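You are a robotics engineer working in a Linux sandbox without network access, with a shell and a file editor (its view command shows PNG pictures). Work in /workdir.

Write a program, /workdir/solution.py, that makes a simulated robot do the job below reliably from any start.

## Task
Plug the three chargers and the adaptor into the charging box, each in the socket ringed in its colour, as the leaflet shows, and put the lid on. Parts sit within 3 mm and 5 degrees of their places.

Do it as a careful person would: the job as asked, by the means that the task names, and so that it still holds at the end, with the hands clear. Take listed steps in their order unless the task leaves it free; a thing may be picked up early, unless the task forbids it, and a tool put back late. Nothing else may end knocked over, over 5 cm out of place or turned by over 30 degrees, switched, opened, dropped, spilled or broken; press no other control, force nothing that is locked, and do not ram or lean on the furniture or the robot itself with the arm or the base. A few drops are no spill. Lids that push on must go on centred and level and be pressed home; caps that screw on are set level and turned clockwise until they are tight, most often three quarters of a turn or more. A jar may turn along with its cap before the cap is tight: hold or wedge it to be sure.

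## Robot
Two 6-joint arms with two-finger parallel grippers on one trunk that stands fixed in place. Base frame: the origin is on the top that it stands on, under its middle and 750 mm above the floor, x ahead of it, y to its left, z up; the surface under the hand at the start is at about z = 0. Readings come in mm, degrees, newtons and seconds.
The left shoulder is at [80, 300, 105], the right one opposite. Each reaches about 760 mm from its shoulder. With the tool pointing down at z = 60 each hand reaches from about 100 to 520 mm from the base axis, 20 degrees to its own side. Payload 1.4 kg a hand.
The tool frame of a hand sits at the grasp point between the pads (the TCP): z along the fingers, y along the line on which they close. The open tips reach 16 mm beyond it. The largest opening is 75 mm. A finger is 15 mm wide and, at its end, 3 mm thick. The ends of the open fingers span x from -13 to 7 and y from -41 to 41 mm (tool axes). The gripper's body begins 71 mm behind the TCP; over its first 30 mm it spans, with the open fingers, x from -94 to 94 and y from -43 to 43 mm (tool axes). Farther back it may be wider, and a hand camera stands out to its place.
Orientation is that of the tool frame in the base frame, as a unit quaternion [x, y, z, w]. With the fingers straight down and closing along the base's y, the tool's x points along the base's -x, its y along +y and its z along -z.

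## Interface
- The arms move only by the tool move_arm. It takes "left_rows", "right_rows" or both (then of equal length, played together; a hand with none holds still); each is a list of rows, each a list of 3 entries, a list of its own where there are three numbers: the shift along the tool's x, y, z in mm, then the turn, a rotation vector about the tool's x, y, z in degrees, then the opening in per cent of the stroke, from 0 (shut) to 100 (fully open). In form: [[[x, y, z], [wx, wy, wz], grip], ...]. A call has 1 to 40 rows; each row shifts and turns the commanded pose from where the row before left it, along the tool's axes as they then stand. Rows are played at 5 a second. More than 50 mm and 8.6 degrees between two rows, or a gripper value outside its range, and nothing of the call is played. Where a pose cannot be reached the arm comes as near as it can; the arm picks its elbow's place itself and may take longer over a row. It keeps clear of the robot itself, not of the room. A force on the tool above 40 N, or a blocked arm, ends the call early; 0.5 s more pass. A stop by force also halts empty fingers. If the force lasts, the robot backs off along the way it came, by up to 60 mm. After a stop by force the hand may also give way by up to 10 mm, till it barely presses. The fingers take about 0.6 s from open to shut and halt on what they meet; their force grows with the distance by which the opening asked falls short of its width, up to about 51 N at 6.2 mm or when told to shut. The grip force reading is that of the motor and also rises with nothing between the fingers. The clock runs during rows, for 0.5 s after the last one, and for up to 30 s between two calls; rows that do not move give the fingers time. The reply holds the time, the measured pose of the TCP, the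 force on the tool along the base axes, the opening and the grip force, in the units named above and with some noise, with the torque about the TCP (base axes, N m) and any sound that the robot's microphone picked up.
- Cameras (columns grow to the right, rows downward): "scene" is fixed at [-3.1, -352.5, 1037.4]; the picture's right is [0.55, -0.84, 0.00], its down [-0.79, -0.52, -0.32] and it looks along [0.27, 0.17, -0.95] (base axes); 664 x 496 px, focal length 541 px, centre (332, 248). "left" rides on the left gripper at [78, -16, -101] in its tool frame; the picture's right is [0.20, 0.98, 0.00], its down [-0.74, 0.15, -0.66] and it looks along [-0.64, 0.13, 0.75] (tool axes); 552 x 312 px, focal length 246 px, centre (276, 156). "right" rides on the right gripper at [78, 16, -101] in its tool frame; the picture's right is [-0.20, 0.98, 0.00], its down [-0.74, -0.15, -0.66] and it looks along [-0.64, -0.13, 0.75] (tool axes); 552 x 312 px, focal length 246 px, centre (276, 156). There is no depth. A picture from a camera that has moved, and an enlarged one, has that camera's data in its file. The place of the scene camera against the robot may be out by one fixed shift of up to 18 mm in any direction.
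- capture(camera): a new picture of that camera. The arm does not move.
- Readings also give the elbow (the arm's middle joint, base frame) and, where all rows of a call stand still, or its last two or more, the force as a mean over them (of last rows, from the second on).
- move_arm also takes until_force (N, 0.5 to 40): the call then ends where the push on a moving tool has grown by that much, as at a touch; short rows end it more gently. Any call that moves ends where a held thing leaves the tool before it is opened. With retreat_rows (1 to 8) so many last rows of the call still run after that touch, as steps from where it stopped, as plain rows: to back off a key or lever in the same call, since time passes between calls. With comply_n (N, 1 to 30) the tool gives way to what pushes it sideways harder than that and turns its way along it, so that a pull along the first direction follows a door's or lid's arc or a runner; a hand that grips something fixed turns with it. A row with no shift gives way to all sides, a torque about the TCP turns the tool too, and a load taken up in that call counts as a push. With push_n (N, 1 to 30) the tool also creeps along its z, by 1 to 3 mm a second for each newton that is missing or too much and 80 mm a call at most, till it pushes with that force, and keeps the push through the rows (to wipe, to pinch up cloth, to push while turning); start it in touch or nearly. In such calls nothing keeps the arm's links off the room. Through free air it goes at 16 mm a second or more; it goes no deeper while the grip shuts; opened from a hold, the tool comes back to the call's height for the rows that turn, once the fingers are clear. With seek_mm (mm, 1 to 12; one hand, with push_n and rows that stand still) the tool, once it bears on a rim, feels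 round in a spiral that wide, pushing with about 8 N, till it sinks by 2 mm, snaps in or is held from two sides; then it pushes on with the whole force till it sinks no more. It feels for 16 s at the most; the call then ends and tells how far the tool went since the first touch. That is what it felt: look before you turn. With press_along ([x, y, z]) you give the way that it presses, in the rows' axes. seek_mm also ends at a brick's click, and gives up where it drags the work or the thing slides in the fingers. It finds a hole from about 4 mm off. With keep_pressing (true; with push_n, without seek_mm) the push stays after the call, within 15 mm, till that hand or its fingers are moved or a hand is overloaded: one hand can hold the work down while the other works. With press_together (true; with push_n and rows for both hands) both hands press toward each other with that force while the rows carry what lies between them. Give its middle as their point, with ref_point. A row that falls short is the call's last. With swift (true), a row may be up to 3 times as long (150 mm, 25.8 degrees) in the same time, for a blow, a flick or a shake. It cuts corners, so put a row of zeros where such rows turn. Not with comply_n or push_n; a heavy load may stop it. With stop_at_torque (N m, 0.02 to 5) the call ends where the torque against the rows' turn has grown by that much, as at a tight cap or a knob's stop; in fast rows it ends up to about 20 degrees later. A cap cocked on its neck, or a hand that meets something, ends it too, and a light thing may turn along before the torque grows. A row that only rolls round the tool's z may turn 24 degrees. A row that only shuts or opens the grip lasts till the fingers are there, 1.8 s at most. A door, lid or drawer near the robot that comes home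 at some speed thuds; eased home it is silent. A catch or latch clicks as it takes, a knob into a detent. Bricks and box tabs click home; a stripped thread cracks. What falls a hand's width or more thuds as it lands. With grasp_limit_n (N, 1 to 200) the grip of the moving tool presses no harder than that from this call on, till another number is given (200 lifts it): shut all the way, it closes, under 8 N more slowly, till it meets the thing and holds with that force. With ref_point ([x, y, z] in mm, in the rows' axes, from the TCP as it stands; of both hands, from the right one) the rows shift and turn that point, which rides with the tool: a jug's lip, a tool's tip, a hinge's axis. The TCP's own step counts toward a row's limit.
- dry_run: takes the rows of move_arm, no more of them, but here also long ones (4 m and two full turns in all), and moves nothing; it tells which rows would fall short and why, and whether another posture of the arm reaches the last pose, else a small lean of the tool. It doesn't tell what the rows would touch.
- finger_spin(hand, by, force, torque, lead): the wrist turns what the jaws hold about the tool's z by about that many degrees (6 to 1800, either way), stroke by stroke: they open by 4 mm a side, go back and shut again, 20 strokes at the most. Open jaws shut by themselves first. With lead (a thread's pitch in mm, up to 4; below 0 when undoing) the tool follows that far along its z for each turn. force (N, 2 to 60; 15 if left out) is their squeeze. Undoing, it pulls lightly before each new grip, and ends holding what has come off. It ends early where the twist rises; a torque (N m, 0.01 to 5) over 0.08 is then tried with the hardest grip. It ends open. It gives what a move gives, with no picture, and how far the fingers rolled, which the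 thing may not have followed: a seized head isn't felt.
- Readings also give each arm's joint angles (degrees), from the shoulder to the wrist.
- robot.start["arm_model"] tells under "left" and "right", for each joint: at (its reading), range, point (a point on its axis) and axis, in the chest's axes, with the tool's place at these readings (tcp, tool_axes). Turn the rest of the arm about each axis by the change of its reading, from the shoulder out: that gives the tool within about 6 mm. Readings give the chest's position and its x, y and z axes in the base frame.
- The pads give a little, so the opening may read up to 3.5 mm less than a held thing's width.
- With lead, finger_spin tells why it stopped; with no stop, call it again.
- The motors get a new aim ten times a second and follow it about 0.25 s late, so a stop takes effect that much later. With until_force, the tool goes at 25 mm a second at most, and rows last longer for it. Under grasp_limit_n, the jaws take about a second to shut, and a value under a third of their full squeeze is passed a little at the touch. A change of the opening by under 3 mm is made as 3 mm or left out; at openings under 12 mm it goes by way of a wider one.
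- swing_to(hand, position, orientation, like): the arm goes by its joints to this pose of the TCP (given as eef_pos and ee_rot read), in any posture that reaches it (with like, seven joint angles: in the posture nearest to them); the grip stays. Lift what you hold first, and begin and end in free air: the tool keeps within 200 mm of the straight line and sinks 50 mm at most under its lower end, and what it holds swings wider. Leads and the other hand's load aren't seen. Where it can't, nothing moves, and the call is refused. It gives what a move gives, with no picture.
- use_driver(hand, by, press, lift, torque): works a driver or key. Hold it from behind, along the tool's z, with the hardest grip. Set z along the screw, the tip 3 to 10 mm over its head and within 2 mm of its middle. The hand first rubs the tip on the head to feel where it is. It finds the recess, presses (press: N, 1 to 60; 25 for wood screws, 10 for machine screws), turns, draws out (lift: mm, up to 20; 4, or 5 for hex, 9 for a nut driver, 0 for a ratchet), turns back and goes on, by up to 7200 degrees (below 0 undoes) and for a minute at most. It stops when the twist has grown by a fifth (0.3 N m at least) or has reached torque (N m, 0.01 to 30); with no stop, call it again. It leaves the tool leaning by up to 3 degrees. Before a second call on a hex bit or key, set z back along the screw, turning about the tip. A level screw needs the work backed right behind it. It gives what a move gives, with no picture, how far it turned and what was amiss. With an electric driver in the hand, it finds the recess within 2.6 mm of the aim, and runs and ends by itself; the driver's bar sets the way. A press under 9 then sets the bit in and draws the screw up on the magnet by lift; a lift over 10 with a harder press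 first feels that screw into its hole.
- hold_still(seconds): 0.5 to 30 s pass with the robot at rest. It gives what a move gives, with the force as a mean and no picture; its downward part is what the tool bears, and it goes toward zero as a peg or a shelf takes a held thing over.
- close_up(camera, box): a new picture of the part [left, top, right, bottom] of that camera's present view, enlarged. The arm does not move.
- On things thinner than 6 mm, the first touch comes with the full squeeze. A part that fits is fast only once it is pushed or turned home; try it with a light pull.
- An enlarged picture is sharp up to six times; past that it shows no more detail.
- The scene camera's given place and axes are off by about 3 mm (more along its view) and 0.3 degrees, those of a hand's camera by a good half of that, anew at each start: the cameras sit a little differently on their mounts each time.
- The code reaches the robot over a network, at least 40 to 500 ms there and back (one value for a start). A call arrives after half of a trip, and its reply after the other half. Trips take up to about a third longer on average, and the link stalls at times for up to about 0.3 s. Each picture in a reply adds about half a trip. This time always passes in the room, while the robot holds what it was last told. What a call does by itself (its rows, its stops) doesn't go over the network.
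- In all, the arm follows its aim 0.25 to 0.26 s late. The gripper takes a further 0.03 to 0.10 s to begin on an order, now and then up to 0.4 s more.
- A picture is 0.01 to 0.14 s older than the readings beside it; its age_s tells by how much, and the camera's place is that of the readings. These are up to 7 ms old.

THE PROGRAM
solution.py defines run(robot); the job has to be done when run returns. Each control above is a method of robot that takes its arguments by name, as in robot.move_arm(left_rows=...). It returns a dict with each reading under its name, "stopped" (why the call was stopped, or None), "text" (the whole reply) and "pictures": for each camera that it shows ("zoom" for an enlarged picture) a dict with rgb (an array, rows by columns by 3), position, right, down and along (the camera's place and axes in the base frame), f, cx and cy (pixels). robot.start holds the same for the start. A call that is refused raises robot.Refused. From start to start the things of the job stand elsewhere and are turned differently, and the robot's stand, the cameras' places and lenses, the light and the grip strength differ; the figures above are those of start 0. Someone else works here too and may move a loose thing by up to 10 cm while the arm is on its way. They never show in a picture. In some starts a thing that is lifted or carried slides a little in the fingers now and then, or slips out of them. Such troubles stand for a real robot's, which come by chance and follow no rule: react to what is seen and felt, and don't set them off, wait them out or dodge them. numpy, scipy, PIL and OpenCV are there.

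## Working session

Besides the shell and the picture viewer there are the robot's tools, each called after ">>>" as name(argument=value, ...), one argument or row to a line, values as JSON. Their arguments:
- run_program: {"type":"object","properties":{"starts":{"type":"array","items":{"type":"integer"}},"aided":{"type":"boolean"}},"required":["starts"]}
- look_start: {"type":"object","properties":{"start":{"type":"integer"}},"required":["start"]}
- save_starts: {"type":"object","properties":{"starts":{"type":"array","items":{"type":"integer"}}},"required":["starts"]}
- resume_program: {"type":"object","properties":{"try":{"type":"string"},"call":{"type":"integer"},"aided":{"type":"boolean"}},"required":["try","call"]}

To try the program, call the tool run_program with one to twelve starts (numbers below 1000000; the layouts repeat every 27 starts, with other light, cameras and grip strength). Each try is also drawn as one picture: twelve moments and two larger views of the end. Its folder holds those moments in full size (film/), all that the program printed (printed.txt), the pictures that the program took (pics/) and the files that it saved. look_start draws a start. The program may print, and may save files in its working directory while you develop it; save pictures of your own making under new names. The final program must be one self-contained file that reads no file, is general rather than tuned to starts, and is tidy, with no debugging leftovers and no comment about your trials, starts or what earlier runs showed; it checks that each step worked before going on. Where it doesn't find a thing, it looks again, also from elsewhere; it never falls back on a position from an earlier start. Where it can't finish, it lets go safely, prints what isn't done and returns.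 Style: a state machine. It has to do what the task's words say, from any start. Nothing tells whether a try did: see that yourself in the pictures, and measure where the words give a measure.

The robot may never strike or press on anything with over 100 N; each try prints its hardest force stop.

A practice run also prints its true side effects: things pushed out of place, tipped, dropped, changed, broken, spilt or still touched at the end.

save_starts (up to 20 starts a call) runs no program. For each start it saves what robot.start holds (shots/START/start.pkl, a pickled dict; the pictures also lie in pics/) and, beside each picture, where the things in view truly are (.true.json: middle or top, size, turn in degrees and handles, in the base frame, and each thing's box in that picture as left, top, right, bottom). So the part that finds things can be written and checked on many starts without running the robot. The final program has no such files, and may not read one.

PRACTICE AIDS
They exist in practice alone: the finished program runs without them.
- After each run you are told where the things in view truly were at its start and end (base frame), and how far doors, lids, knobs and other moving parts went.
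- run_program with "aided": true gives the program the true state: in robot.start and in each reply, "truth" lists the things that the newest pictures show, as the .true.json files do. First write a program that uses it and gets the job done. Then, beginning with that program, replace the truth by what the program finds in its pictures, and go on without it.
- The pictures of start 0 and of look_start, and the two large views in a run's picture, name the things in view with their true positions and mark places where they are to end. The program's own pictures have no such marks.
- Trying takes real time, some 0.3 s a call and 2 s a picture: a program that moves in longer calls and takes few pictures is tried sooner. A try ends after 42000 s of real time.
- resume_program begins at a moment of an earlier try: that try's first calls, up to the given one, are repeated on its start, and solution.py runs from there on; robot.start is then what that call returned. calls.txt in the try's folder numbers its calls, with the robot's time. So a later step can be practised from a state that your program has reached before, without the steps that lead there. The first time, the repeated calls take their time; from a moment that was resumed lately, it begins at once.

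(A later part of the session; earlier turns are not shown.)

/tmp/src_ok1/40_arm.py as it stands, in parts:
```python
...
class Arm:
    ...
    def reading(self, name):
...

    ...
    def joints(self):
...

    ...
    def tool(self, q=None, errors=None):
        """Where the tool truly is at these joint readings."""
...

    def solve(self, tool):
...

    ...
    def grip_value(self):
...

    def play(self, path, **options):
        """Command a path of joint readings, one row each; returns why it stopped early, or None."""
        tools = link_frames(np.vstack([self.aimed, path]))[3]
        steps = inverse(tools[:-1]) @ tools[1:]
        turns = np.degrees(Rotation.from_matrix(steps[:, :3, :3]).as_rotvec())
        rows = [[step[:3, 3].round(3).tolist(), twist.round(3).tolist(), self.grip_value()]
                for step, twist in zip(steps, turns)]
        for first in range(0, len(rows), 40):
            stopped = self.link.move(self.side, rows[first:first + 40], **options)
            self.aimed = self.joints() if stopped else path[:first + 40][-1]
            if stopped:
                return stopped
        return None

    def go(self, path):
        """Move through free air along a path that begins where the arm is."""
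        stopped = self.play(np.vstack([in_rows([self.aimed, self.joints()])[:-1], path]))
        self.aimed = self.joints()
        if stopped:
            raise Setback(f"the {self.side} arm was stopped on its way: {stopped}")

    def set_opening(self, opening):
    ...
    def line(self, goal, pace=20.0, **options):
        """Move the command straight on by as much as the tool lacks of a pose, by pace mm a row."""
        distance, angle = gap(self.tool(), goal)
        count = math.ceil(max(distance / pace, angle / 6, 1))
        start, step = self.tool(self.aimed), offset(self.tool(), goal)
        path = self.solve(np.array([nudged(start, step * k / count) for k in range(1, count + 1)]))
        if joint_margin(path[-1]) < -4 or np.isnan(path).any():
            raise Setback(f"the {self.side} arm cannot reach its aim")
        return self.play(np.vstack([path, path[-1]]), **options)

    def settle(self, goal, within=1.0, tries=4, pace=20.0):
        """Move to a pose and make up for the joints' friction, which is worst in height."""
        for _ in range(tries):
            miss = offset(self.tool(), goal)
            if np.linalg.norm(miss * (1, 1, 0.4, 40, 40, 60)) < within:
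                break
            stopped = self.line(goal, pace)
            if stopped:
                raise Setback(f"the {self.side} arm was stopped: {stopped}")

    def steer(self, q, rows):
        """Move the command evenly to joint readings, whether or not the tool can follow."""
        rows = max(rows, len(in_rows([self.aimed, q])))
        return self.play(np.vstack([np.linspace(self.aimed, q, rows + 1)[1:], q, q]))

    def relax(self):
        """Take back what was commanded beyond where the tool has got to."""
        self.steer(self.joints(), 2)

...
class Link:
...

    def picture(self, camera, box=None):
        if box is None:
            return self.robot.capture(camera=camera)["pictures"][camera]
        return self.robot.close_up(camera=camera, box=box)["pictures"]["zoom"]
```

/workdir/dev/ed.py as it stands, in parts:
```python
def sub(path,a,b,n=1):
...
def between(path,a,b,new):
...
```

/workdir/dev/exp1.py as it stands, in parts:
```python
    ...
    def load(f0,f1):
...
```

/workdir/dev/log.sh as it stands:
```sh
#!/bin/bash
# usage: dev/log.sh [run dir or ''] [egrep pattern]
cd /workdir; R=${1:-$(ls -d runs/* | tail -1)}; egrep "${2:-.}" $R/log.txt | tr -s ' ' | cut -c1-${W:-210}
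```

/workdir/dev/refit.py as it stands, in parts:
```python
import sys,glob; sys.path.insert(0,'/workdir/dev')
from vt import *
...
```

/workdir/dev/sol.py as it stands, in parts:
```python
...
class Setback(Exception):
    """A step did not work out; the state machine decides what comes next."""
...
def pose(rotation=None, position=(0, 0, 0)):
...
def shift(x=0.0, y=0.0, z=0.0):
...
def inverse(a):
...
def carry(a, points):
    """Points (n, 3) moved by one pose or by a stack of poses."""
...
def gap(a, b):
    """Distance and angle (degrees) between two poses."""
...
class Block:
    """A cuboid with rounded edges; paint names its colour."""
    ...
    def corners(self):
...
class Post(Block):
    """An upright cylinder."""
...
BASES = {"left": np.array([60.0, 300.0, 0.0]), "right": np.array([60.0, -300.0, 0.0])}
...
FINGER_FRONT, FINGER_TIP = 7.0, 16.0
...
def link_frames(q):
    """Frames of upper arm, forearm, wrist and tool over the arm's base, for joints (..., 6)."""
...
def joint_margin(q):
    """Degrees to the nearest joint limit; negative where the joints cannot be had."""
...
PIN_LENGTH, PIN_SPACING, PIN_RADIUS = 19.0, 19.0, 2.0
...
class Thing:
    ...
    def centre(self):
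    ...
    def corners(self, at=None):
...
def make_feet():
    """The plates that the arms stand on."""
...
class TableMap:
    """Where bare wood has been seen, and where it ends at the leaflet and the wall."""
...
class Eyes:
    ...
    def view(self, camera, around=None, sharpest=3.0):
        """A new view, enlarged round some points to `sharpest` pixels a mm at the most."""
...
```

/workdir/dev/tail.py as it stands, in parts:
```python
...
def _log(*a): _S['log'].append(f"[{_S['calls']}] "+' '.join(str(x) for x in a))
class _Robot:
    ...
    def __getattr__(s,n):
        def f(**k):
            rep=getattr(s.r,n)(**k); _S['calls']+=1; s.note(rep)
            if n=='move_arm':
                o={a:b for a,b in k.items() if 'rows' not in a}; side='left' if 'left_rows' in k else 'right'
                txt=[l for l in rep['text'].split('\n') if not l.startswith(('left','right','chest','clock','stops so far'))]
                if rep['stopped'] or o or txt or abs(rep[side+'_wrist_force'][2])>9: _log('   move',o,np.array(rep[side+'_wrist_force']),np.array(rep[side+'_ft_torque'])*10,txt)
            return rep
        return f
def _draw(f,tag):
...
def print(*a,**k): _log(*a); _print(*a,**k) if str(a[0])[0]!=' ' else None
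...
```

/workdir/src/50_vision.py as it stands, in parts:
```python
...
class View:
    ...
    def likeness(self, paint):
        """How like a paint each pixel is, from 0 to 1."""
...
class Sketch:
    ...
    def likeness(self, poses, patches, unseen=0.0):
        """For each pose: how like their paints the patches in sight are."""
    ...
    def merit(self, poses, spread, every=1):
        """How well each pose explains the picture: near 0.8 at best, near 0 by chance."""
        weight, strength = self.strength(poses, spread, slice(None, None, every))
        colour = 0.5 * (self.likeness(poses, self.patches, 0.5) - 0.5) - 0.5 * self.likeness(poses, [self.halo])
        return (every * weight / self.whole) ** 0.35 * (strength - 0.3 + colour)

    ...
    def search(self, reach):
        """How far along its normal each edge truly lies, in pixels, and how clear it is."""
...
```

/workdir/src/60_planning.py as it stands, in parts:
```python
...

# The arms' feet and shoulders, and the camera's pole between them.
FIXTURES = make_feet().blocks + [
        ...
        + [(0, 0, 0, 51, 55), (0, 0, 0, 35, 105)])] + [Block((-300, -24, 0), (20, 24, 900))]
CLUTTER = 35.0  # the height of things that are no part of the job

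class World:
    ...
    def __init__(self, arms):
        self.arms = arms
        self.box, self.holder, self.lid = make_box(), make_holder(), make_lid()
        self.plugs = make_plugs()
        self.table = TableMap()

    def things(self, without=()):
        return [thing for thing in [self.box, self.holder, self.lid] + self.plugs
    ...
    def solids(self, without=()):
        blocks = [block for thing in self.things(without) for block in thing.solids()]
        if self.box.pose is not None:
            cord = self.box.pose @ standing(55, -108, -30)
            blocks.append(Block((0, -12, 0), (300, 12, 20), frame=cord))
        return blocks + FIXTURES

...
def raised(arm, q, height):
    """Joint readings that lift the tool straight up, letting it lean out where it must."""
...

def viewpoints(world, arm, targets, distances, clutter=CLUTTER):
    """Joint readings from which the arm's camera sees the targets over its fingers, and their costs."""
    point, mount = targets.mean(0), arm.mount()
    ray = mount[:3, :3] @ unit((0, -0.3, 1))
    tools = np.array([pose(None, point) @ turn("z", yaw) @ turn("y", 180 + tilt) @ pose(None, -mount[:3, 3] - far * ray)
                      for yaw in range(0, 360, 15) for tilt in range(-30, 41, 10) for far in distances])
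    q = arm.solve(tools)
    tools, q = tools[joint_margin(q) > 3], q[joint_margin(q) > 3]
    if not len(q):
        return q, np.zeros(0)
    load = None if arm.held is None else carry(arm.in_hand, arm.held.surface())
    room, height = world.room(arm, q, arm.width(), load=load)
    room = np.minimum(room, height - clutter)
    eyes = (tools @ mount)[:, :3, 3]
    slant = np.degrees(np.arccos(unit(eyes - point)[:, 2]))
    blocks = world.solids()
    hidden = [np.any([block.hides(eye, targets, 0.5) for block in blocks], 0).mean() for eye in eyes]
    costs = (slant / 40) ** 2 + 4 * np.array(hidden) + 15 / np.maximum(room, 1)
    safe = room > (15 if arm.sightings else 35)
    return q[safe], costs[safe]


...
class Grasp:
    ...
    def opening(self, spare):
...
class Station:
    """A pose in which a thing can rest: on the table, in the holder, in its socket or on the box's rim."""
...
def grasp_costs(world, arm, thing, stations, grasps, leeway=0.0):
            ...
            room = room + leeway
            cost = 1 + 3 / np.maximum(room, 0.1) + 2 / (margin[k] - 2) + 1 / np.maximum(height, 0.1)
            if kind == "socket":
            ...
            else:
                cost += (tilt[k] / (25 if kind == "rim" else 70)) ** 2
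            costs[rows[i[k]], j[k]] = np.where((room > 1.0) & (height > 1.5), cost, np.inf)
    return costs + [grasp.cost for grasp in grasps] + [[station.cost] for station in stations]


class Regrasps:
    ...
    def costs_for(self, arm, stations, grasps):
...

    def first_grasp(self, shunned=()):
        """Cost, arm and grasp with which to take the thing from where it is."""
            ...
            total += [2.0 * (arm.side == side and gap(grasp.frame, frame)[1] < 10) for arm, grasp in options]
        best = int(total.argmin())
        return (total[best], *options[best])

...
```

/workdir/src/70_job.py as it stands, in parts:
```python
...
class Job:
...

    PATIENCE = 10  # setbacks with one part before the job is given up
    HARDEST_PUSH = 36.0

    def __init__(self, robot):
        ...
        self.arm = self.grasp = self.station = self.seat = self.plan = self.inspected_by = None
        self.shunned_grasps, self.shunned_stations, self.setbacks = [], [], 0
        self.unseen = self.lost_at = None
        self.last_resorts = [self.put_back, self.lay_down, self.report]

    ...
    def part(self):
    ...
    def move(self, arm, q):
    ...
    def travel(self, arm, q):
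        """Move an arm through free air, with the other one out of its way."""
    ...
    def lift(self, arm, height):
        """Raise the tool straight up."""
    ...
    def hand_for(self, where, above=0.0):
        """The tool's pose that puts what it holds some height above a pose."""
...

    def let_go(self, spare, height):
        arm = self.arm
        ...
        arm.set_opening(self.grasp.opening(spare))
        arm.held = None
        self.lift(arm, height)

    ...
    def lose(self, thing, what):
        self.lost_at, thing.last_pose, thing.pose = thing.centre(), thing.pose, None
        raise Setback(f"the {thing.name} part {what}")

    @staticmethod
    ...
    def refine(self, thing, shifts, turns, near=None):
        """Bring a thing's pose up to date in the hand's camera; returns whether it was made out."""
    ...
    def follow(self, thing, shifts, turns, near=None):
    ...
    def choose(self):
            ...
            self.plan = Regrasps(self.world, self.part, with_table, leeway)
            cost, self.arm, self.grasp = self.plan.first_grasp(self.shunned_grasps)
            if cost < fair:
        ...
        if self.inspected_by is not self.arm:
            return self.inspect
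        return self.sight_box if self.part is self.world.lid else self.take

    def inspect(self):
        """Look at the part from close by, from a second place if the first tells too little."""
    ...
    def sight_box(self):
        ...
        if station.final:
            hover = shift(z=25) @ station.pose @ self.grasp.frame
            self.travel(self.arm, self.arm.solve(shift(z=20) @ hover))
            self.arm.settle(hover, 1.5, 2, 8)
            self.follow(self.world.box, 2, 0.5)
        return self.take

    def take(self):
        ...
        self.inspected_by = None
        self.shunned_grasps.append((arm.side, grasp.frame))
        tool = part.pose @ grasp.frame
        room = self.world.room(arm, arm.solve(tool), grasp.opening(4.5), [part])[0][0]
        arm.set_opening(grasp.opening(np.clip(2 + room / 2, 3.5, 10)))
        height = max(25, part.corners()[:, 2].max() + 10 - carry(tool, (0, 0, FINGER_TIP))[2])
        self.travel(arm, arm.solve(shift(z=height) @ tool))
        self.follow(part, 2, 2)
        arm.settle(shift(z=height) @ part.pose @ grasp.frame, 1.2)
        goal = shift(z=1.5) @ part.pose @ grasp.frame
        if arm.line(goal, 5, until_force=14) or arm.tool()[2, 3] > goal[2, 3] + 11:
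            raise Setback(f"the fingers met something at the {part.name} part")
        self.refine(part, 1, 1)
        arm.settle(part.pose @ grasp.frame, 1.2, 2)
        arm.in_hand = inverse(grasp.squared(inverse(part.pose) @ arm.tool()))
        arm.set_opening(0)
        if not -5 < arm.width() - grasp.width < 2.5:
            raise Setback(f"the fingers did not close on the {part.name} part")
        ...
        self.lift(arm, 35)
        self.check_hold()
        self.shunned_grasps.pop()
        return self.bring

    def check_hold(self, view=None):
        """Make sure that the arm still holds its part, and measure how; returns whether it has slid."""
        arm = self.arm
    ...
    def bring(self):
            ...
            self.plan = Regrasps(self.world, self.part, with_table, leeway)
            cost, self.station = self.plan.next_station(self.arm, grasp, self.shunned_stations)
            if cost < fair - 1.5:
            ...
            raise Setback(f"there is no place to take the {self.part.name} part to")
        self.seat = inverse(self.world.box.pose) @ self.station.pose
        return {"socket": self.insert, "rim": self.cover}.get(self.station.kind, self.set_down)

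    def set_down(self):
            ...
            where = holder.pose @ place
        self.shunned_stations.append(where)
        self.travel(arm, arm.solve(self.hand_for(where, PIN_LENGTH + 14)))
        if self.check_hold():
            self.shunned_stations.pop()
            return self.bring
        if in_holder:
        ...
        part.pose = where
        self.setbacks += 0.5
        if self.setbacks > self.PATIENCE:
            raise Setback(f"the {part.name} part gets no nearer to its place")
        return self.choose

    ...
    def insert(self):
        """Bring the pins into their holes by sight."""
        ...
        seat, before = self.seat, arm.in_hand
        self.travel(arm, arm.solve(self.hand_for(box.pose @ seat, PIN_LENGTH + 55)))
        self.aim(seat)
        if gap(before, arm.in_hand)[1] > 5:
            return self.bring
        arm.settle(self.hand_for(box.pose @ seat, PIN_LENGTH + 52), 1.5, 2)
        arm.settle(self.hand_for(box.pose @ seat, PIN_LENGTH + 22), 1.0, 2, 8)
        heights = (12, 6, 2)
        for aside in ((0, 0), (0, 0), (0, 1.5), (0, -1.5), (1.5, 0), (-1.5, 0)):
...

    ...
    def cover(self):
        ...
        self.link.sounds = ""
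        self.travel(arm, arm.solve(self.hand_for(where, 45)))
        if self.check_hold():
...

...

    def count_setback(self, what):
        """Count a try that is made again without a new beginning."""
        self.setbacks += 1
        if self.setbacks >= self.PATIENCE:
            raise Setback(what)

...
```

View /workdir/view/a.png

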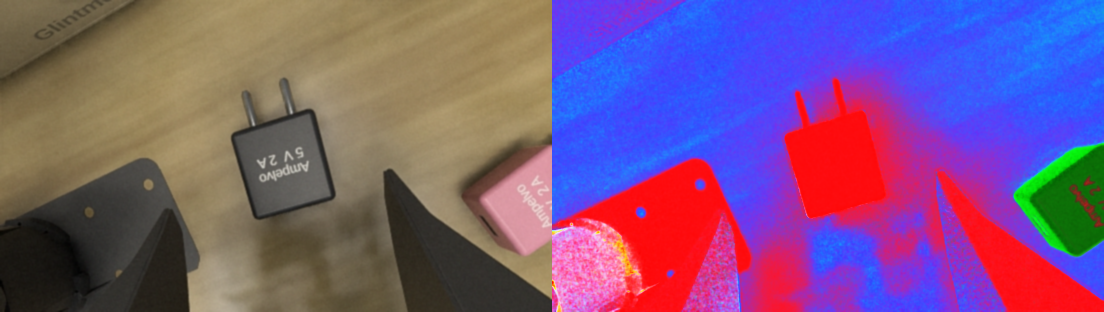

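```bash
cd /workdir && python3 - <<'EOF'
import sys; sys.path.insert(0,'/workdir/dev')
from ed import *
sub('50_vision.py','''        colour = 0.5 * (self.likeness(poses, self.patches, 0.5) - 0.5) - 0.5 * self.likeness(poses, [self.halo])
''','''        halo = self.likeness(poses, [self.halo]) * (0.25 if self.view.fingers else 0.5)
        colour = 0.5 * (self.likeness(poses, self.patches, 0.5) - 0.5) - halo
''')
# ---- arm
between('40_arm.py','    def play(self','    def go(self','''    def rows(self, path):
        """A path of joint readings as steps of the tool from the present command."""
        tools = link_frames(np.vstack([self.aimed, path]))[3]
        steps = inverse(tools[:-1]) @ tools[1:]
        turns = np.degrees(Rotation.from_matrix(steps[:, :3, :3]).as_rotvec())
        return [[step[:3, 3].round(3).tolist(), twist.round(3).tolist(), self.grip_value()]
                for step, twist in zip(steps, turns)]

    def play(self, path, **options):
        """Command a path of joint readings, one row each; returns why it stopped early, or None."""
        rows = self.rows(path)
        for first in range(0, len(rows), 40):
            stopped = self.link.move(self.side, rows[first:first + 40], **options)
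            self.aimed = self.joints() if stopped else path[:first + 40][-1]
            if stopped:
                return stopped
        return None

''')
sub('40_arm.py','''        return self.play(np.vstack([path, path[-1]]), **options)
''','''        stopped = self.play(np.vstack([path, path[-1]]), **options)
        if gap(self.tool(self.aimed), self.tool())[0] > 16 and np.linalg.norm(self.reading("wrist_force")) < 4:
            self.aimed = self.joints()  # the robot has cut the command short
        return stopped
''')
sub('40_arm.py','''                raise Setback(f"the {self.side} arm was stopped: {stopped}")
''','''                raise Setback(f"the {self.side} arm was stopped: {stopped}")
        if gap(self.tool(), goal)[0] > 9:
            raise Setback(f"the {self.side} arm stays short of its aim")

    def headroom(self, tool, most):
        """How far, up to `most`, the joints let the tool rise straight from a pose."""
        heights = np.linspace(most, min(most, 30), 10)
        fine = joint_margin(self.solve(np.array([shift(z=height) @ tool for height in heights]))) > 0.5
        return heights[fine.argmax() if fine.any() else -1]
''')
sub('40_arm.py','''    def picture(self''','''    def in_reach(self, side, rows):
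        """Whether the robot would get to the last of these rows."""
        try:
            return f" {len(rows)} (row" not in self.robot.dry_run(**{f"{side}_rows": rows})["text"]
        except self.robot.Refused:
            return True

    def picture(self''')
# ---- planning
between('60_planning.py',"# The arms' feet and",'CLUTTER =','''# The arms' feet and shoulders, with the least distance that the robot keeps from them, and the camera's pole.
FIXTURES = [Block(-foot.half - 12, foot.half + 12, 12, frame=foot.frame) for foot in make_feet().blocks] + [
    Post(shift(x, y, z), radius, height) for x, y, z, radius, height in (
        [(x, y, z, radius, 70) for x, y, _ in BASES.values() for z, radius in ((0, 64), (70, 52))]
        + [(0, 0, 0, 51, 55), (0, 0, 0, 35, 105)])] + [Block((-300, -24, 0), (20, 24, 900))]
''')
sub('60_planning.py','''        self.table = TableMap()
''','''        self.table = TableMap()
        self.shunned = []  # arms, poses of their tools that have not worked, and what these cost from now on
''')
sub('60_planning.py','''            blocks.append(Block((0, -12, 0), (300, 12, 20), frame=cord))
''','''            blocks += [Block((0, -12, 0), (length, 12, height), frame=cord) for length, height in ((45, 20), (300, 6))]
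''')
sub('60_planning.py','''def viewpoints(''','''def in_reach(arm, goal):
    """Ask the robot whether it would come down to these joint readings: it may keep further from itself."""
    above = raised(arm, goal, 190)
    path = np.vstack([np.linspace(arm.aimed, above[-1], 7)[1:], above[len(above) // 2], goal])
    return arm.link.in_reach(arm.side, arm.rows(path))


def viewpoints(''')
sub('60_planning.py','''            costs[rows[i[k]], j[k]] =''','''            for shunned_arm, tool, penalty in world.shunned:
                near = np.linalg.norm((tools[k] - tool)[:, :3] * (90, 90, 90, 1), axis=(1, 2)) < 22
                cost += np.where(near & (shunned_arm is arm), penalty, 0)
            costs[rows[i[k]], j[k]] =''')
between('60_planning.py','    def first_grasp','        best = int(total.argmin())\n        return total[best], self.stations','''    def first_grasp(self):
        """Cost, arm and grasp with which to take the thing from where it is."""
        here = [Station("table", self.thing.pose)]
        total = self.onward + np.hstack([self.costs_for(arm, here, self.grasps)[0] for arm in self.arms])
        best = int(total.argmin())
        return total[best], self.arms[best // len(self.grasps)], self.grasps[best % len(self.grasps)]

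    def next_station(self, arm, grasp):
        """Cost and station to which the arm best takes the thing that it holds with this grasp."""
        total = self.costs_for(arm, self.stations, [grasp])[:, 0] + self.remaining
''')
# ---- job
J='70_job.py'
sub(J,'PATIENCE = 10','PATIENCE = 14')
sub(J,'''        self.shunned_grasps, self.shunned_stations, self.setbacks = [], [], 0
        self.unseen = self.lost_at = None
''','''        self.unseen = self.lost_at = self.attempt = None
        self.setbacks = 0
''')
sub(J,'''    def let_go(self''','''    def hover(self, tool, height):
        """Bring the tool over a pose, as high as asked if its joints allow; returns how high."""
        height = self.arm.headroom(tool, height)
        self.travel(self.arm, self.arm.solve(shift(z=height) @ tool))
        return height

    def commit(self, tool):
        """Settle on the next pose of the tool, unless the robot would not go there."""
        if in_reach(self.arm, self.arm.solve(tool)):
            self.attempt = tool
            return True
        self.world.shunned.append((self.arm, tool, np.inf))
        return False

    def let_go(self''')
sub(J,'''        arm.held = None
        self.lift(arm, height)''','''        arm.held = self.attempt = None
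        self.lift(arm, height)''')
sub(J,'''thing.last_pose, thing.pose = thing.centre(), thing.pose, None
''','''thing.last_pose, thing.pose = thing.centre(), thing.pose, None
        self.attempt = None
''')
sub(J,'self.plan.first_grasp(self.shunned_grasps)','self.plan.first_grasp()')
sub(J,'''            return self.inspect
        return self.sight_box''','''            return self.inspect
        if not self.commit(self.part.pose @ self.grasp.frame):
            return self.choose
        return self.sight_box''')
between(J,'            hover = shift(z=25)','            self.follow(self.world.box, 2','''            tool = shift(z=25) @ station.pose @ self.grasp.frame
            self.travel(self.arm, raised(self.arm, self.arm.solve(tool), tool[2, 3] + 20)[-1])
            self.arm.settle(tool, 1.5, 2, 8)
''')
between(J,'        self.shunned_grasps.append((arm.side','        self.refine(part, 1, 1)','''        tool = part.pose @ grasp.frame
        room = self.world.room(arm, arm.solve(tool), grasp.opening(4.5), [part])[0][0]
        arm.set_opening(grasp.opening(np.clip(2 + room / 2, 3.5, 10)))
        clear = part.corners()[:, 2].max() - carry(tool, (0, 0, FINGER_TIP))[2]
        height = self.hover(tool, max(25, clear + 14))
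        for _ in range(3):
            self.follow(part, 2, 2)
            arm.settle(shift(z=min(height, clear + 7)) @ part.pose @ grasp.frame, 1.0, 4, 6)
            goal = shift(z=1.5) @ part.pose @ grasp.frame
            if not arm.line(goal, 5, until_force=14) and arm.tool()[2, 3] < goal[2, 3] + 11:
                break
            arm.line(shift(z=height) @ goal, 8)
        else:
            raise Setback(f"the fingers met something at the {part.name} part")
''')
sub(J,'''        self.shunned_grasps.pop()
''','')
sub(J,'self.plan.next_station(self.arm, grasp, self.shunned_stations)','self.plan.next_station(self.arm, grasp)')
sub(J,'''        self.seat = inverse(self.world.box.pose) @ self.station.pose
''','''        if not self.commit(self.hand_for(self.station.pose)):
            return self.bring
        self.seat = inverse(self.world.box.pose) @ self.station.pose
''')
sub(J,'''        self.shunned_stations.append(where)
        self.travel(arm, arm.solve(self.hand_for(where, PIN_LENGTH + 14)))
        if self.check_hold():
            self.shunned_stations.pop()
''','''        self.hover(self.hand_for(where), PIN_LENGTH + 14)
        if self.check_hold():
''')
sub(J,'''        self.shunned_stations.pop()
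''','')
sub(J,'''        self.setbacks += 0.5
        if self.setbacks > self.PATIENCE:
            raise Setback(f"the {part.name} part gets no nearer to its place")
''','''        self.count_setback(f"the {part.name} part gets no nearer to its place", 0.5)
''')
sub(J,'''        self.travel(arm, arm.solve(self.hand_for(box.pose @ seat, PIN_LENGTH + 55)))
''','''        top = self.hover(self.hand_for(box.pose @ seat), PIN_LENGTH + 55)
''')
sub(J,'''        arm.settle(self.hand_for(box.pose @ seat, PIN_LENGTH + 52), 1.5, 2)
        arm.settle(self.hand_for(box.pose @ seat, PIN_LENGTH + 22), 1.0, 2, 8)
''','''        arm.settle(self.hand_for(box.pose @ seat, top - 3), 1.5, 2)
        arm.settle(self.hand_for(box.pose @ seat, min(top - 3, PIN_LENGTH + 22)), 1.0, 2, 8)
''')
sub(J,'self.travel(arm, arm.solve(self.hand_for(where, 45)))','self.hover(self.hand_for(where), 45)')
sub(J,'self.shunned_grasps, self.shunned_stations, self.setbacks = [], [], 0','self.world.shunned, self.setbacks = [], 0')
sub(J,'''    def count_setback(self, what):''','''    def count_setback(self, what, weight=1.0):''')
sub(J,'''        self.setbacks += 1
        if self.setbacks >= self.PATIENCE:''','''        self.setbacks += weight
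        if self.setbacks >= self.PATIENCE:''')
sub(J,'''                self.check_hold()
        return self.choose
''','''                self.check_hold()
        if self.attempt is not None:
            self.world.shunned.append((self.arm, self.attempt, 1.5))
        self.attempt = None
        return self.choose
''')
sub('/workdir/dev/tail.py',"            return rep\n","            if n=='dry_run' and 'short' in rep['text']: _log('   dry',rep['text'][:150])\n            return rep\n")
EOF
./build.sh dev/tail.py; grep -n shunned src/*.py; python3 - <<'EOF'
import pickle,re
D=pickle.load(open('/workdir/runs/030_start2/map.pkl','rb'))
print(sorted({re.search(r'short: (.*?)\(row',d[4])[1] for d in D if 'short' in d[4]},key=len)[-4:])
EOF
cat dev/plantest.py | head -40
```

```text
src/60_planning.py:19:        self.shunned = []  # arms, poses of their tools that have not worked, and what these cost from now on
src/60_planning.py:258:            for shunned_arm, tool, penalty in world.shunned:
src/60_planning.py:260:                cost += np.where(near & (shunned_arm is arm), penalty, 0)
src/70_job.py:70:        self.world.shunned.append((self.arm, tool, np.inf))
src/70_job.py:510:        self.world.shunned, self.setbacks = [], 0
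src/70_job.py:540:            self.world.shunned.append((self.arm, self.attempt, 1.5))
['row 5, 8, 9, 10, 11 ', 'row 5, 6, 7, 8, 9, 10 ', 'row 6, 7, 8, 9, 10, 11 ', 'row 5, 6, 7, 8, 9, 10, 11 ']
from fake import *
for s in map(int,sys.argv[1:]):
    w,arms=setup(s)
    out=f'{s} by{w.table.box[1]:.0f}:'; t0=time.time()
    for p in w.plugs+[w.lid]:
        if p.pose is None: out+=f' |{p.name[:3]} ?'; continue
        out+=f' |{p.name[:3]}'
        for k in range(5):
            for wt,lw,fair in Regrasps.EFFORTS:
                r=Regrasps(w,p,wt,lw); c,arm,g=r.first_grasp()
                if c<fair: break
            out+='*'*(lw>0)
            if not np.isfinite(c): out+=' NONE'; p.pose=w.seats(p)[0]; break
            c2,stn=r.next_station(arm,g)
            out+=(f'({c:.0f})' if k==0 else '')+f" {arm.side[0].upper()}{'' if p is w.lid else 'W' if g.width==p.size[0] else 'T'}{tilt(p.pose@g.frame)}>{stn.kind[0]}{tilt(stn.pose@g.frame)}"; p.pose=stn.pose
            if stn.final: break
    print(out,f'{time.time()-t0:.0f}s',flush=True)
```

```bash
cd /workdir/dev && (python3 plantest.py $(seq 0 13) > /tmp/p1.txt 2>&1 & python3 plantest.py $(seq 14 26) > /tmp/p2.txt 2>&1; wait); cat /tmp/p1.txt /tmp/p2.txt | sed -E 's/ [LR][WT]?-?[0-9]+>([a-z])-?[0-9]+/\1/g' | cut -c1-120
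```

```text
0 by-120: |blu(3)s |bla(8)hs |pin(13)ths |gre(13)ths |lid(3)r 8s
1 by-20: |blu(3)s |bla(7)hs |pin(12)ths |gre(14)ths |lid(3)r 11s
2 by-320: |blu(11)ths |bla(11)hs |pin(9)hs |gre(15)ths |lid(3)r 13s
3 by80: |blu(13)ths |bla(11)ths |pin(12)ths |gre(9)hs |lid(3)r 19s
4 by80: |blu(13)ths |bla(7)hs |pin(8)hs |gre(12)ths |lid(3)r 14s
5 by80: |blu(4)s |bla(7)hs |pin(4)s |gre(13)ths |lid(3)r 10s
6 by80: |blu(8)hs |bla(7)hs |pin(12)ths |gre(9)hs |lid(3)r 11s
7 by80: |blu(10)hs |bla(7)hs |pin(8)hs |gre(12)ths |lid(3)r 11s
8 by-120: |blu(8)hs |bla(11)ths |pin*(15)ths |gre(9)hs |lid(3)r 20s
9 by-320: |blu(12)ths |bla(12)ths |pin(12)ths |gre(11)hs |lid(3)r 10s
10 by80: |blu(12)ths |bla(11)ths |pin(8)hs |gre(11)hs |lid(3)r 15s
11 by-120: |blu(12)ths |bla(12)ths |pin(12)ths |gre(9)hs |lid(3)r 15s
12 by80: |blu(12)ths |bla(11)ths |pin(8)hs |gre(13)ths |lid(3)r 15s
13 by-320: |blu(12)ths |bla(7)hs |pin ? |gre ? |lid(3)r 4s
14 by-320: |blu(12)ths |bla(7)hs |pin(12)ths |gre(15)ths |lid(3)r 11s
15 by80: |blu(12)ths |bla*(12)ths |pin(14)ths |gre(12)ths |lid(3)r 28s
16 by-320: |blu(3)s |bla(12)ths |pin(13)ths |gre(4)s |lid(3)r 5s
17 by80: |blu(9)hs |bla(12)ths |pin(12)ths |gre(12)ths |lid(3)r 17s
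18 by-320: |blu(7)hs |bla(7)hs |pin(12)ths |gre(14)ths |lid(3)r 8s
19 by-120: |blu(8)hs |bla(11)ths |pin(8)hs |gre(14)ths |lid(3)r 12s
20 by80: |blu(13)ths |bla(11)ths |pin(14)ths |gre(9)hs |lid(3)r 18s
21 by-220: |blu(12)ths |bla(8)hs |pin(4)s |gre(14)ths |lid(3)r 9s
22 by-320: |blu(3)s |bla(11)ths |pin(8)hs |gre(11)hs |lid(3)r 5s
23 by80: |blu(8)hs |bla(7)hs |pin(12)ths |gre(9)hs |lid(3)r 11s
24 by80: |blu(12)ths |bla(12)ths |pin(13)ths |gre(9)hs |lid(3)r 17s
25 by30: |blu(14)ths |bla(8)hs |pin(9)hs |gre(14)ths |lid(3)r 14s
26 by-420: |blu(11)ths |bla(11)ths |pin(13)ths |gre(16)thhs |lid(3)r 12s
```

>>> run_program(
  starts=[0,2,5,8,9,13],
  aided=true,
)

```text
start 0: the program ran to its end; ended at 826 s after 530 calls; force stops 0; side effects: none; picture: runs/031_start0/film.png
truly, at the start (base frame, mm): blue charger middle [458.0, -412.0, 35.0], turned 169.0 degrees; black charger middle [404.0, -156.0, 17.0], turned -29.0 degrees; pink charger middle [121.0, -169.0, 14.0], turned -29.0 degrees; grey adaptor middle [263.0, -419.0, 25.0], turned -22.0 degrees; charging box lid middle [234.0, 124.0, 18.0], turned 11.0 degrees; camera body middle [337.0, 334.0, 18.0], turned -78.0 degrees; battery cover middle [350.0, 250.0, 8.0], turned -105.0 degrees; charger holder middle [344.0, -391.0, 14.0], turned -101.0 degrees; charging box cord middle [543.0, -348.0, 21.0]; camera battery middle [230.0, 260.0, 14.0], turned -15.0 degrees; steel thumb nut middle [225.0, 350.0, 8.0], turned 90.0 degrees; charging box middle [270.0, -120.0, 41.0], turned -90.0 degrees; leaflet middle [559.0, 490.0, 133.0], turned -90.0 degrees; leaflet middle [594.0, -55.0, 133.0], turned -91.0 degrees; charging box plug middle [687.0, -420.0, 160.0], turned -90.0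 degrees; wrist cuff middle [235.0, 640.0, 44.0], turned -82.0 degrees
truly, at the end (base frame, mm): blue charger middle [270.0, -32.0, 42.0], turned -90.0 degrees; black charger middle [270.0, -84.0, 46.0], turned 90.0 degrees; charging box lid middle [270.0, -120.0, 94.0], turned 90.0 degrees; charger holder middle [344.0, -390.0, 14.0], turned -101.0 degrees; steel thumb nut middle [225.0, 350.0, 8.0], turned 90.0 degrees; wrist cuff middle [235.0, 640.0, 44.0], turned -82.0 degrees; camera body middle [337.0, 334.0, 18.0], turned -78.0 degrees; camera battery middle [230.0, 260.0, 14.0], turned -15.0 degrees; charging box middle [270.0, -120.0, 41.0], turned -90.0 degrees; battery cover middle [350.0, 250.0, 8.0], turned -105.0 degrees; camera bracket middle [356.0, 688.0, 9.0], turned -96.0 degrees; charging box cord middle [543.0, -348.0, 21.0]; leaflet middle [559.0, 490.0, 133.0], turned -90.0 degrees; charging box plug middle [687.0, -420.0, 160.0], turned -90.0 degrees
setback take the black part is not where it was; setback take the right arm was stopped on its way: stopped in row 5 (right hand): the held thing left the tool; the commanded pose is now the measured one; setback withdraw the pink part has slipped out; setback set_down the grey part met something on its way down;

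start 2: the program ran to its end; ended at 4436 s after 1636 calls; force stops 0; side effects: cb box was pushed out of place; picture: runs/031_start2/film.png
truly, at the start (base frame, mm): blue charger middle [277.0, -638.0, 13.0], turned 63.0 degrees; black charger middle [156.0, -498.0, 17.0], turned -98.0 degrees; pink charger middle [1.0, -572.0, 14.0], turned -163.0 degrees; grey adaptor middle [354.0, -307.0, 20.0], turned -57.0 degrees; charging box lid middle [257.0, -83.0, 18.0], turned -7.0 degrees; leaflet middle [510.0, 290.0, 133.0], turned -90.0 degrees; leaflet middle [544.0, -280.0, 133.0], turned -90.0 degrees; charging box middle [220.0, -320.0, 41.0], turned -90.0 degrees; camera body middle [287.0, 134.0, 18.0], turned -78.0 degrees; camera bracket middle [306.0, 488.0, 9.0], turned -96.0 degrees; battery cover middle [300.0, 50.0, 8.0], turned -105.0 degrees; steel thumb nut middle [175.0, 150.0, 8.0], turned 90.0 degrees; charging box cord middle [493.0, -548.0, 21.0]; charger holder middle [264.0, -553.0, 14.0], turned -90.0 degrees; camera battery middle [180.0, 60.0, 14.0], turned -15.0 degrees
truly, at the end (base frame, mm): blue charger middle [305.0, -231.0, 42.0], turned 69.0 degrees; black charger middle [193.0, -661.0, 17.0], turned 89.0 degrees; pink charger middle [1.0, -572.0, 14.0], turned -163.0 degrees; grey adaptor middle [377.0, -317.0, 20.0], turned -64.0 degrees; charging box lid middle [257.0, -83.0, 18.0], turned -7.0 degrees; charging box middle [273.0, -313.0, 41.0], turned -111.0 degrees; charger holder middle [265.0, -558.0, 14.0], turned -91.0 degrees; leaflet middle [544.0, -280.0, 133.0], turned -90.0 degrees; steel thumb nut middle [175.0, 150.0, 8.0], turned 90.0 degrees; charging box cord middle [495.0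, -560.0, 21.0]; leaflet middle [510.0, 290.0, 133.0], turned -90.0 degrees; camera body middle [287.0, 134.0, 18.0], turned -78.0 degrees; camera battery middle [180.0, 60.0, 14.0], turned -15.0 degrees; battery cover middle [300.0, 50.0, 8.0], turned -105.0 degrees
setback inspect the black part is not where it was; setback check_plug the black part is not in its socket; setback scout not found: black; setback choose the black part cannot be taken where it lies; setback inspect the black part is not where it was; setback inspect the black part is not where it was; setback scout not found: black; setback scout not found: black; setback take the black part is not where it was; setback scout not found: black; setback scout not found: black; setback inspect the black part is not where it was; setback set_down the black part met something on its way down; setback set_down the black part met something on its way down; Giving up: the black part met something on its way down.
Not done: the black part, the pink part, the grey part, the lid part.

start 5: the program ran to its end; ended at 861 s after 486 calls; force stops 0; side effects: none; picture: runs/031_start5/film.png
truly, at the start (base frame, mm): blue charger middle [333.0, -147.0, 35.0], turned 171.0 degrees; black charger middle [259.0, -268.0, 17.0], turned -7.0 degrees; pink charger middle [268.0, -136.0, 37.0], turned 171.0 degrees; grey adaptor middle [440.0, 69.0, 20.0], turned -49.0 degrees; charging box lid middle [293.0, 330.0, 18.0], turned -171.0 degrees; battery cover middle [350.0, 450.0, 8.0], turned -105.0 degrees; charging box cord middle [543.0, -148.0, 21.0]; leaflet middle [594.0, 120.0, 133.0], turned -90.0 degrees; charging box middle [270.0, 80.0, 41.0], turned -90.0 degrees; camera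 body middle [337.0, 534.0, 18.0], turned -78.0 degrees; charger holder middle [218.0, -128.0, 14.0], turned -99.0 degrees; charging box plug middle [687.0, -220.0, 160.0], turned -90.0 degrees; steel thumb nut middle [225.0, 550.0, 8.0], turned 90.0 degrees; leaflet middle [559.0, 690.0, 133.0], turned -90.0 degrees
truly, at the end (base frame, mm): charging box lid middle [269.0, 80.0, 94.0], turned 90.0 degrees; camera battery middle [230.0, 460.0, 14.0], turned -15.0 degrees; steel thumb nut middle [225.0, 550.0, 8.0], turned 90.0 degrees; battery cover middle [350.0, 450.0, 8.0], turned -105.0 degrees; camera body middle [337.0, 534.0, 18.0], turned -78.0 degrees; charger holder middle [218.0, -127.0, 14.0], turned -99.0 degrees; charging box cord middle [543.0, -148.0, 21.0]; wrist cuff middle [235.0, 840.0, 44.0], turned -82.0 degrees; charging box middle [270.0, 80.0, 41.0], turned -90.0 degrees; leaflet middle [559.0, 690.0, 133.0], turned -90.0 degrees
setback choose the black part cannot be taken where it lies; setback take the grey part is not where it was; setback take the right arm stays short of its aim;

start 8: the program ran to its end; ended at 2229 s after 787 calls; force stops 0; side effects: none; picture: runs/031_start8/film.png
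truly, at the start (base frame, mm): blue charger middle [409.0, -161.0, 13.0], turned 0.0 degrees; black charger middle [393.0, -442.0, 17.0], turned -68.0 degrees; pink charger middle [146.0, -245.0, 14.0], turned 59.0 degrees; grey adaptor middle [201.0, -463.0, 20.0], turned -35.0 degrees; charging box lid middle [264.0, 123.0, 18.0], turned 7.0 degrees; camera body middle [337.0, 334.0, 18.0], turned -78.0 degrees; battery cover middle [350.0, 250.0, 8.0], turned -105.0 degrees; charger holder middle [320.0, -355.0, 14.0], turned -90.0 degrees; charging box cord middle [543.0, -348.0, 21.0]; camera battery middle [230.0, 260.0, 14.0], turned -15.0 degrees; steel thumb nut middle [225.0, 350.0, 8.0], turned 90.0 degrees; charging box middle [270.0, -120.0, 41.0], turned -90.0 degrees; leaflet middle [559.0, 490.0, 133.0], turned -90.0 degrees; leaflet middle [596.0, -100.0, 133.0], turned -90.0 degrees; charging box plug middle [687.0, -420.0, 160.0], turned -90.0 degrees; camera bracket middle [356.0, 688.0, 9.0], turned -96.0 degrees
truly, at the end (base frame, mm): blue charger middle [270.0, -32.0, 42.0], turned 90.0 degrees; black charger middle [270.0, -84.0, 46.0], turned -90.0 degrees; pink charger middle [146.0, -245.0, 14.0], turned 59.0 degrees; grey adaptor middle [201.0, -463.0, 20.0], turned -35.0 degrees; charging box lid middle [264.0, 123.0, 18.0], turned 7.0 degrees; charger holder middle [320.0, -355.0, 14.0], turned -90.0 degrees; steel thumb nut middle [225.0, 350.0, 8.0], turned 90.0 degrees; camera body middle [337.0, 334.0, 18.0], turned -78.0 degrees; camera battery middle [230.0, 260.0, 14.0], turned -15.0 degrees; charging box middle [270.0, -120.0, 41.0], turned -90.0 degrees; battery cover middle [350.0, 250.0, 8.0], turned -105.0 degrees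; charging box cord middle [543.0, -348.0, 21.0]; leaflet middle [559.0, 490.0, 133.0], turned -90.0 degrees; charging box plug middle [687.0, -420.0, 160.0], turned -90.0 degrees; leaflet middle [596.0, -100.0, 133.0], turned -90.0 degrees
setback choose the pink part cannot be taken where it lies; setback scout not found: pink; setback choose the pink part cannot be taken where it lies; setback choose the pink part cannot be taken where it lies; setback choose the pink part cannot be taken where it lies; setback choose the pink part cannot be taken where it lies; setback choose the pink part cannot be taken where it lies; setback choose the pink part cannot be taken where it lies; setback scout not found: pink; setback choose the pink part cannot be taken where it lies; setback scout not found: pink; setback choose the pink part cannot be taken where it lies; setback choose the pink part cannot be taken where it lies; setback scout not found: pink; setback choose the pink part cannot be taken where it lies; Giving up: the pink part cannot be taken where it lies.
Not done: the pink part, the grey part, the lid part.

start 9: the program ran to its end; ended at 1124 s after 708 calls; force stops 1, the hardest at 42 N; side effects: none; picture: runs/031_start9/film.png
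truly, at the start (base frame, mm): blue charger middle [388.0, -202.0, 13.0], turned 91.0 degrees; black charger middle [425.0, -405.0, 17.0], turned 129.0 degrees; pink charger middle [385.0, -327.0, 14.0], turned -96.0 degrees; grey adaptor middle [48.0, -496.0, 20.0], turned 81.0 degrees; charging box lid middle [338.0, -68.0, 18.0], turned -6.0 degrees; leaflet middle [559.0, 290.0, 133.0], turned -90.0 degrees; charging box middle [270.0, -320.0, 41.0], turned -90.0 degrees; leaflet middle [596.0, -273.0, 133.0], turned -90.0 degrees; camera body middle [337.0, 134.0, 18.0], turned -78.0 degrees; camera bracket middle [356.0, 488.0, 9.0], turned -96.0 degrees; wrist cuff middle [235.0, 440.0, 44.0], turned -82.0 degrees; steel thumb nut middle [225.0, 150.0, 8.0], turned 90.0 degrees; battery cover middle [350.0, 50.0, 8.0], turned -105.0 degrees; charger holder middle [320.0, -555.0, 14.0], turned -90.0 degrees; camera battery middle [230.0, 60.0, 14.0], turned -15.0 degrees; charging box cord middle [543.0, -548.0, 21.0]
truly, at the end (base frame, mm): charging box lid middle [228.0, -313.0, 94.0], turned 84.0 degrees; wrist cuff middle [235.0, 440.0, 44.0], turned -82.0 degrees; charging box middle [229.0, -313.0, 41.0], turned -96.0 degrees; camera bracket middle [356.0, 488.0, 9.0], turned -96.0 degrees; charger holder middle [320.0, -558.0, 14.0], turned -91.0 degrees; charging box cord middle [500.0, -542.0, 38.0]; leaflet middle [604.0, -273.0, 133.0], turned -90.0 degrees; camera body middle [337.0, 134.0, 18.0], turned -78.0 degrees; leaflet middle [559.0, 290.0, 133.0], turned -90.0 degrees; camera battery middle [230.0, 60.0, 14.0], turned -15.0 degrees
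setback push_home the right arm cannot reach its aim; setback check_plug the pink part is not in its socket; setback insert the box part is not where it was;

start 13: the program ran to its end; ended at 811 s after 530 calls; force stops 0; side effects: none; picture: runs/031_start13/film.png
truly, at the start (base frame, mm): blue charger middle [400.0, -187.0, 13.0], turned -75.0 degrees; black charger middle [394.0, -371.0, 17.0], turned 175.0 degrees; charging box lid middle [217.0, -83.0, 18.0], turned -176.0 degrees; leaflet middle [559.0, 290.0, 133.0], turned -90.0 degrees; charging box middle [270.0, -320.0, 41.0], turned -90.0 degrees; leaflet middle [596.0, -274.0, 133.0], turned -88.0 degrees; camera body middle [337.0, 134.0, 18.0], turned -78.0 degrees; camera bracket middle [356.0, 488.0, 9.0], turned -96.0 degrees; steel thumb nut middle [225.0, 150.0, 8.0], turned 90.0 degrees; battery cover middle [350.0, 50.0, 8.0], turned -105.0 degrees; charger holder middle [320.0, -555.0, 14.0], turned -90.0 degrees; camera battery middle [230.0, 60.0, 14.0], turned -15.0 degrees; charging box cord middle [543.0, -548.0, 21.0]; charging box plug middle [687.0, -620.0, 160.0], turned -90.0 degrees
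truly, at the end (base frame, mm): charging box lid middle [269.0, -321.0, 94.0], turned -90.0 degrees; charging box middle [270.0, -320.0, 41.0], turned -90.0 degrees; camera bracket middle [356.0, 488.0, 9.0], turned -96.0 degrees; charger holder middle [320.0, -556.0, 14.0], turned -90.0 degrees; leaflet middle [596.0, -274.0, 133.0], turned -88.0 degrees; charging box cord middle [543.0, -548.0, 21.0]; camera body middle [337.0, 134.0, 18.0], turned -78.0 degrees; leaflet middle [559.0, 290.0, 133.0], turned -90.0 degrees; camera battery middle [230.0, 60.0, 14.0], turned -15.0 degrees
setback take the pink part is not where it was;
```

```bash
cd /workdir
W=200 dev/log.sh runs/031_start9 | egrep -v ' cal | errors |== (choose|bring)' | grep -m2 -B30 -A3 'SETBACK' | cut -c1-185
```

```text
[366] settle 3 [0.2 0.3 0.2] [ 0. 0.1 -0.1]
[367] move {'until_force': 10} [ 0.4 -1.3 -0.1] [0.4 0.2 1.6] ["stopped in row 7 (right hand): the force on the tool changed by as much as was asked; the commanded pose now lies on the 
[368] held pink m0.62 sh0.63 st0.83 li0.91 ha0.00 pin0/0.00 moved [-0.3 0. 0.1] [0.1 0.1 0.1] err [-3.7 4.7 -1.6] true [268.0, -336.0, 57.0] 4
[368] fit box m0.45 sh0.21 st0.88 li0.91 moved [ 0.3 0.6 -0.5] [-0.2 0.1 -0. ] err [-4. 3.8 -0.2]
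[368] == push_home t=532 real=620
[370] move {} [ 1.2 -0.1 10.6] [-0.7 0. 2. ] []
[371] move {} [ 4.3 -1.3 15.5] [1.2 4.9 1.4] []
[372] move {} [ 4. -0.5 15.4] [0.8 3.5 1.6] []
[373] move {} [ 3.6 -0.7 14.3] [0.9 3.1 1.3] []
[374] move {} [ 3.6 -1.4 14.2] [0.4 3. 1.6] []
[375] move {} [ 3.6 -1.3 15.5] [0.5 2.2 1.5] []
[376] move {} [ 2.7 -1.1 14.4] [0.7 2.4 1.6] []
[378] move {} [-4.7 0.2 18. ] [ 2.8 -0.9 0.5] []
[379] move {} [-2.5 -1. 23.4] [ 2.9 -2.3 0.3] []
[380] move {} [-0.3 -1.2 28.2] [ 3.2 -3.2 1.2] []
[381] move {} [ 1.1 -1.2 28.4] [ 3.1 -3.9 1.3] []
[382] move {} [-0.3 -1.8 28.6] [ 3.4 -4.3 1.4] []
[383] move {} [-0.6 -0.6 29.1] [ 3.4 -4.7 1.9] []
[384] move {} [ 0.8 -2.1 28.4] [ 3.4 -3.9 1.7] []
[385] move {} [ 1.1 -0.5 29.2] [ 3.1 -3.9 1.7] []
[386] move {} [-0.1 -1.2 28.3] [ 3.1 -4.1 1.6] []
[389] move {} [-4.4 0.5 9.2] [ 1.1 -0.2 0.5] []
[390] move {} [-0.4 -1.6 14.6] [ 0.8 -0.4 0.2] []
[391] move {} [-1.1 -0.5 18.7] [ 1.4 -1.5 0.1] []
[392] move {} [-0.8 -0.4 21.9] [ 1.1 -3. -0.3] []
[393] move {} [ 2.8 -0.2 25.9] [ 1. -3.9 -0.5] []
[394] move {} [ 3.9 -0.1 30. ] [ 1.6 -4.9 -0.5] []
[395] move {} [ 5.3 -0.4 33.7] [ 1.7 -6.1 -0.6] []
[396] move {} [ 3.4 -0.9 34.2] [ 1.4 -6.9 -0.4] []
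[397] move {} [-3.5 -1. 10.4] [ 0.7 0.3 -0.1] []
[397] !! SETBACK the right arm cannot reach its aim
[397] == withdraw t=592 real=701
[402] held pink m0.62 sh0.68 st0.81 li0.89 ha0.00 pin15/0.32 moved [0.1 0.1 0. ] [0.3 0.9 0.2] err [-0.6 35. 2.3] true [191.0, -386.0, 586.0] 120
[403] == insert socket [ 265. -332. 34.] tilt -18 q[-10. -19. 44. 48. 1. -5.] t=602 real=714
--
[426] move {} [ 2.7 -0.4 15.7] [ 0.1 -0.5 2.7] []
[428] move {} [-2.2 0.4 15.7] [ 2.2 -1.1 0.2] []
[429] move {} [-0.1 -1. 21.5] [ 2.4 -2. 0.9] []
[430] move {} [-0.2 -1.2 27. ] [ 3. -3.5 1.9] []
[431] move {} [ 1.2 -1.3 28.8] [ 3.1 -3.8 1. ] []
[432] move {} [ 1.2 -0.8 29.7] [ 3.2 -3.9 1.7] []
[433] move {} [ 0.8 -1.4 29.2] [ 3.5 -4.3 1.8] []
[434] move {} [ 0.9 -0.9 30.1] [ 3.3 -3.6 1.7] []
[435] move {} [ 1.7 -1.4 29.4] [ 3.5 -4. 1.6] []
[436] move {} [ 2.1 -0.7 28.4] [ 3. -4.1 1.6] []
[440] move {} [-2. 0.5 13. ] [ 0.7 -0.9 -0.1] []
[441] move {} [ 0.2 -0.5 18.6] [ 1.2 -1.5 0.1] []
[442] move {} [-0.5 -1. 21.1] [ 1.1 -2.8 0.4] []
[443] move {} [ 1.7 -1.2 24.9] [ 1.3 -4. 0. ] []
[444] move {} [ 3.4 -1.1 29.7] [ 0.7 -5.1 -0.2] []
[445] move {} [ 4.3 -1.7 33.7] [ 1.4 -6.3 -0.1] []
[446] move {} [ 5.1 -0.6 34.3] [ 1. -6.5 -0.3] []
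[447] move {} [0.9 0.7 9.3] [ 0.5 0.8 -0.4] []
[448] move {} [-2.4 0.5 2.6] [ 0.3 -0.3 0.3] ['stopped in row 38 (right hand): the force on the tool passed its limit at 42 N (the readings are from after the stop); the commanded pose 
[449] move {} [-2.1 0.1 10.4] [ 0.8 -2.7 0.5] []
[450] move {} [-2. -0.6 18.7] [ 0.6 -3.6 0.5] []
[451] move {} [-1.1 0. 24.9] [ 0.8 -6.1 -0.2] []
[452] move {} [-3. 0. 4.9] [ 0.5 -0.6 0.5] ['stopped in row 6 (right hand): the arm was blocked; the commanded pose is now the measured one']
[456] move {} [ 7.5 -4.3 9.4] [ 3.5 3.2 -1.6] []
[457] move {} [ 8.3 -3.7 9.4] [ 3.7 2.7 -1.8] []
[458] move {} [ 7.7 -3.2 9.8] [ 3.7 2.2 -1.5] []
[459] move {} [ 8.1 -3.9 10.4] [ 3.6 2.7 -1.8] []
[465] move {} [-0.1 -0.9 -0.2] [0.3 0.7 0.2] ['heard: thud']
[466] == check_plug t=734 real=891
[467] fit pink m-1.00 sh0.00 st0.00 li0.00 ha0.00 pin0/0.00 moved [0. 0. 0.] [0. 0. 0.] err [-68.2 166.2 29.2]
[467] !! SETBACK the pink part is not in its socket
[467] == withdraw t=734 real=892
[471] == survey t=740 real=895
[475] identify pink m0.19 sh0.24 st0.86 li0.97 ha0.02 pin5/0.20 moved [ 0.1 -0.3 -0.7] [-0.1 -0.1 -1.7] err [ 22.6 -21.2 -5.7]
```

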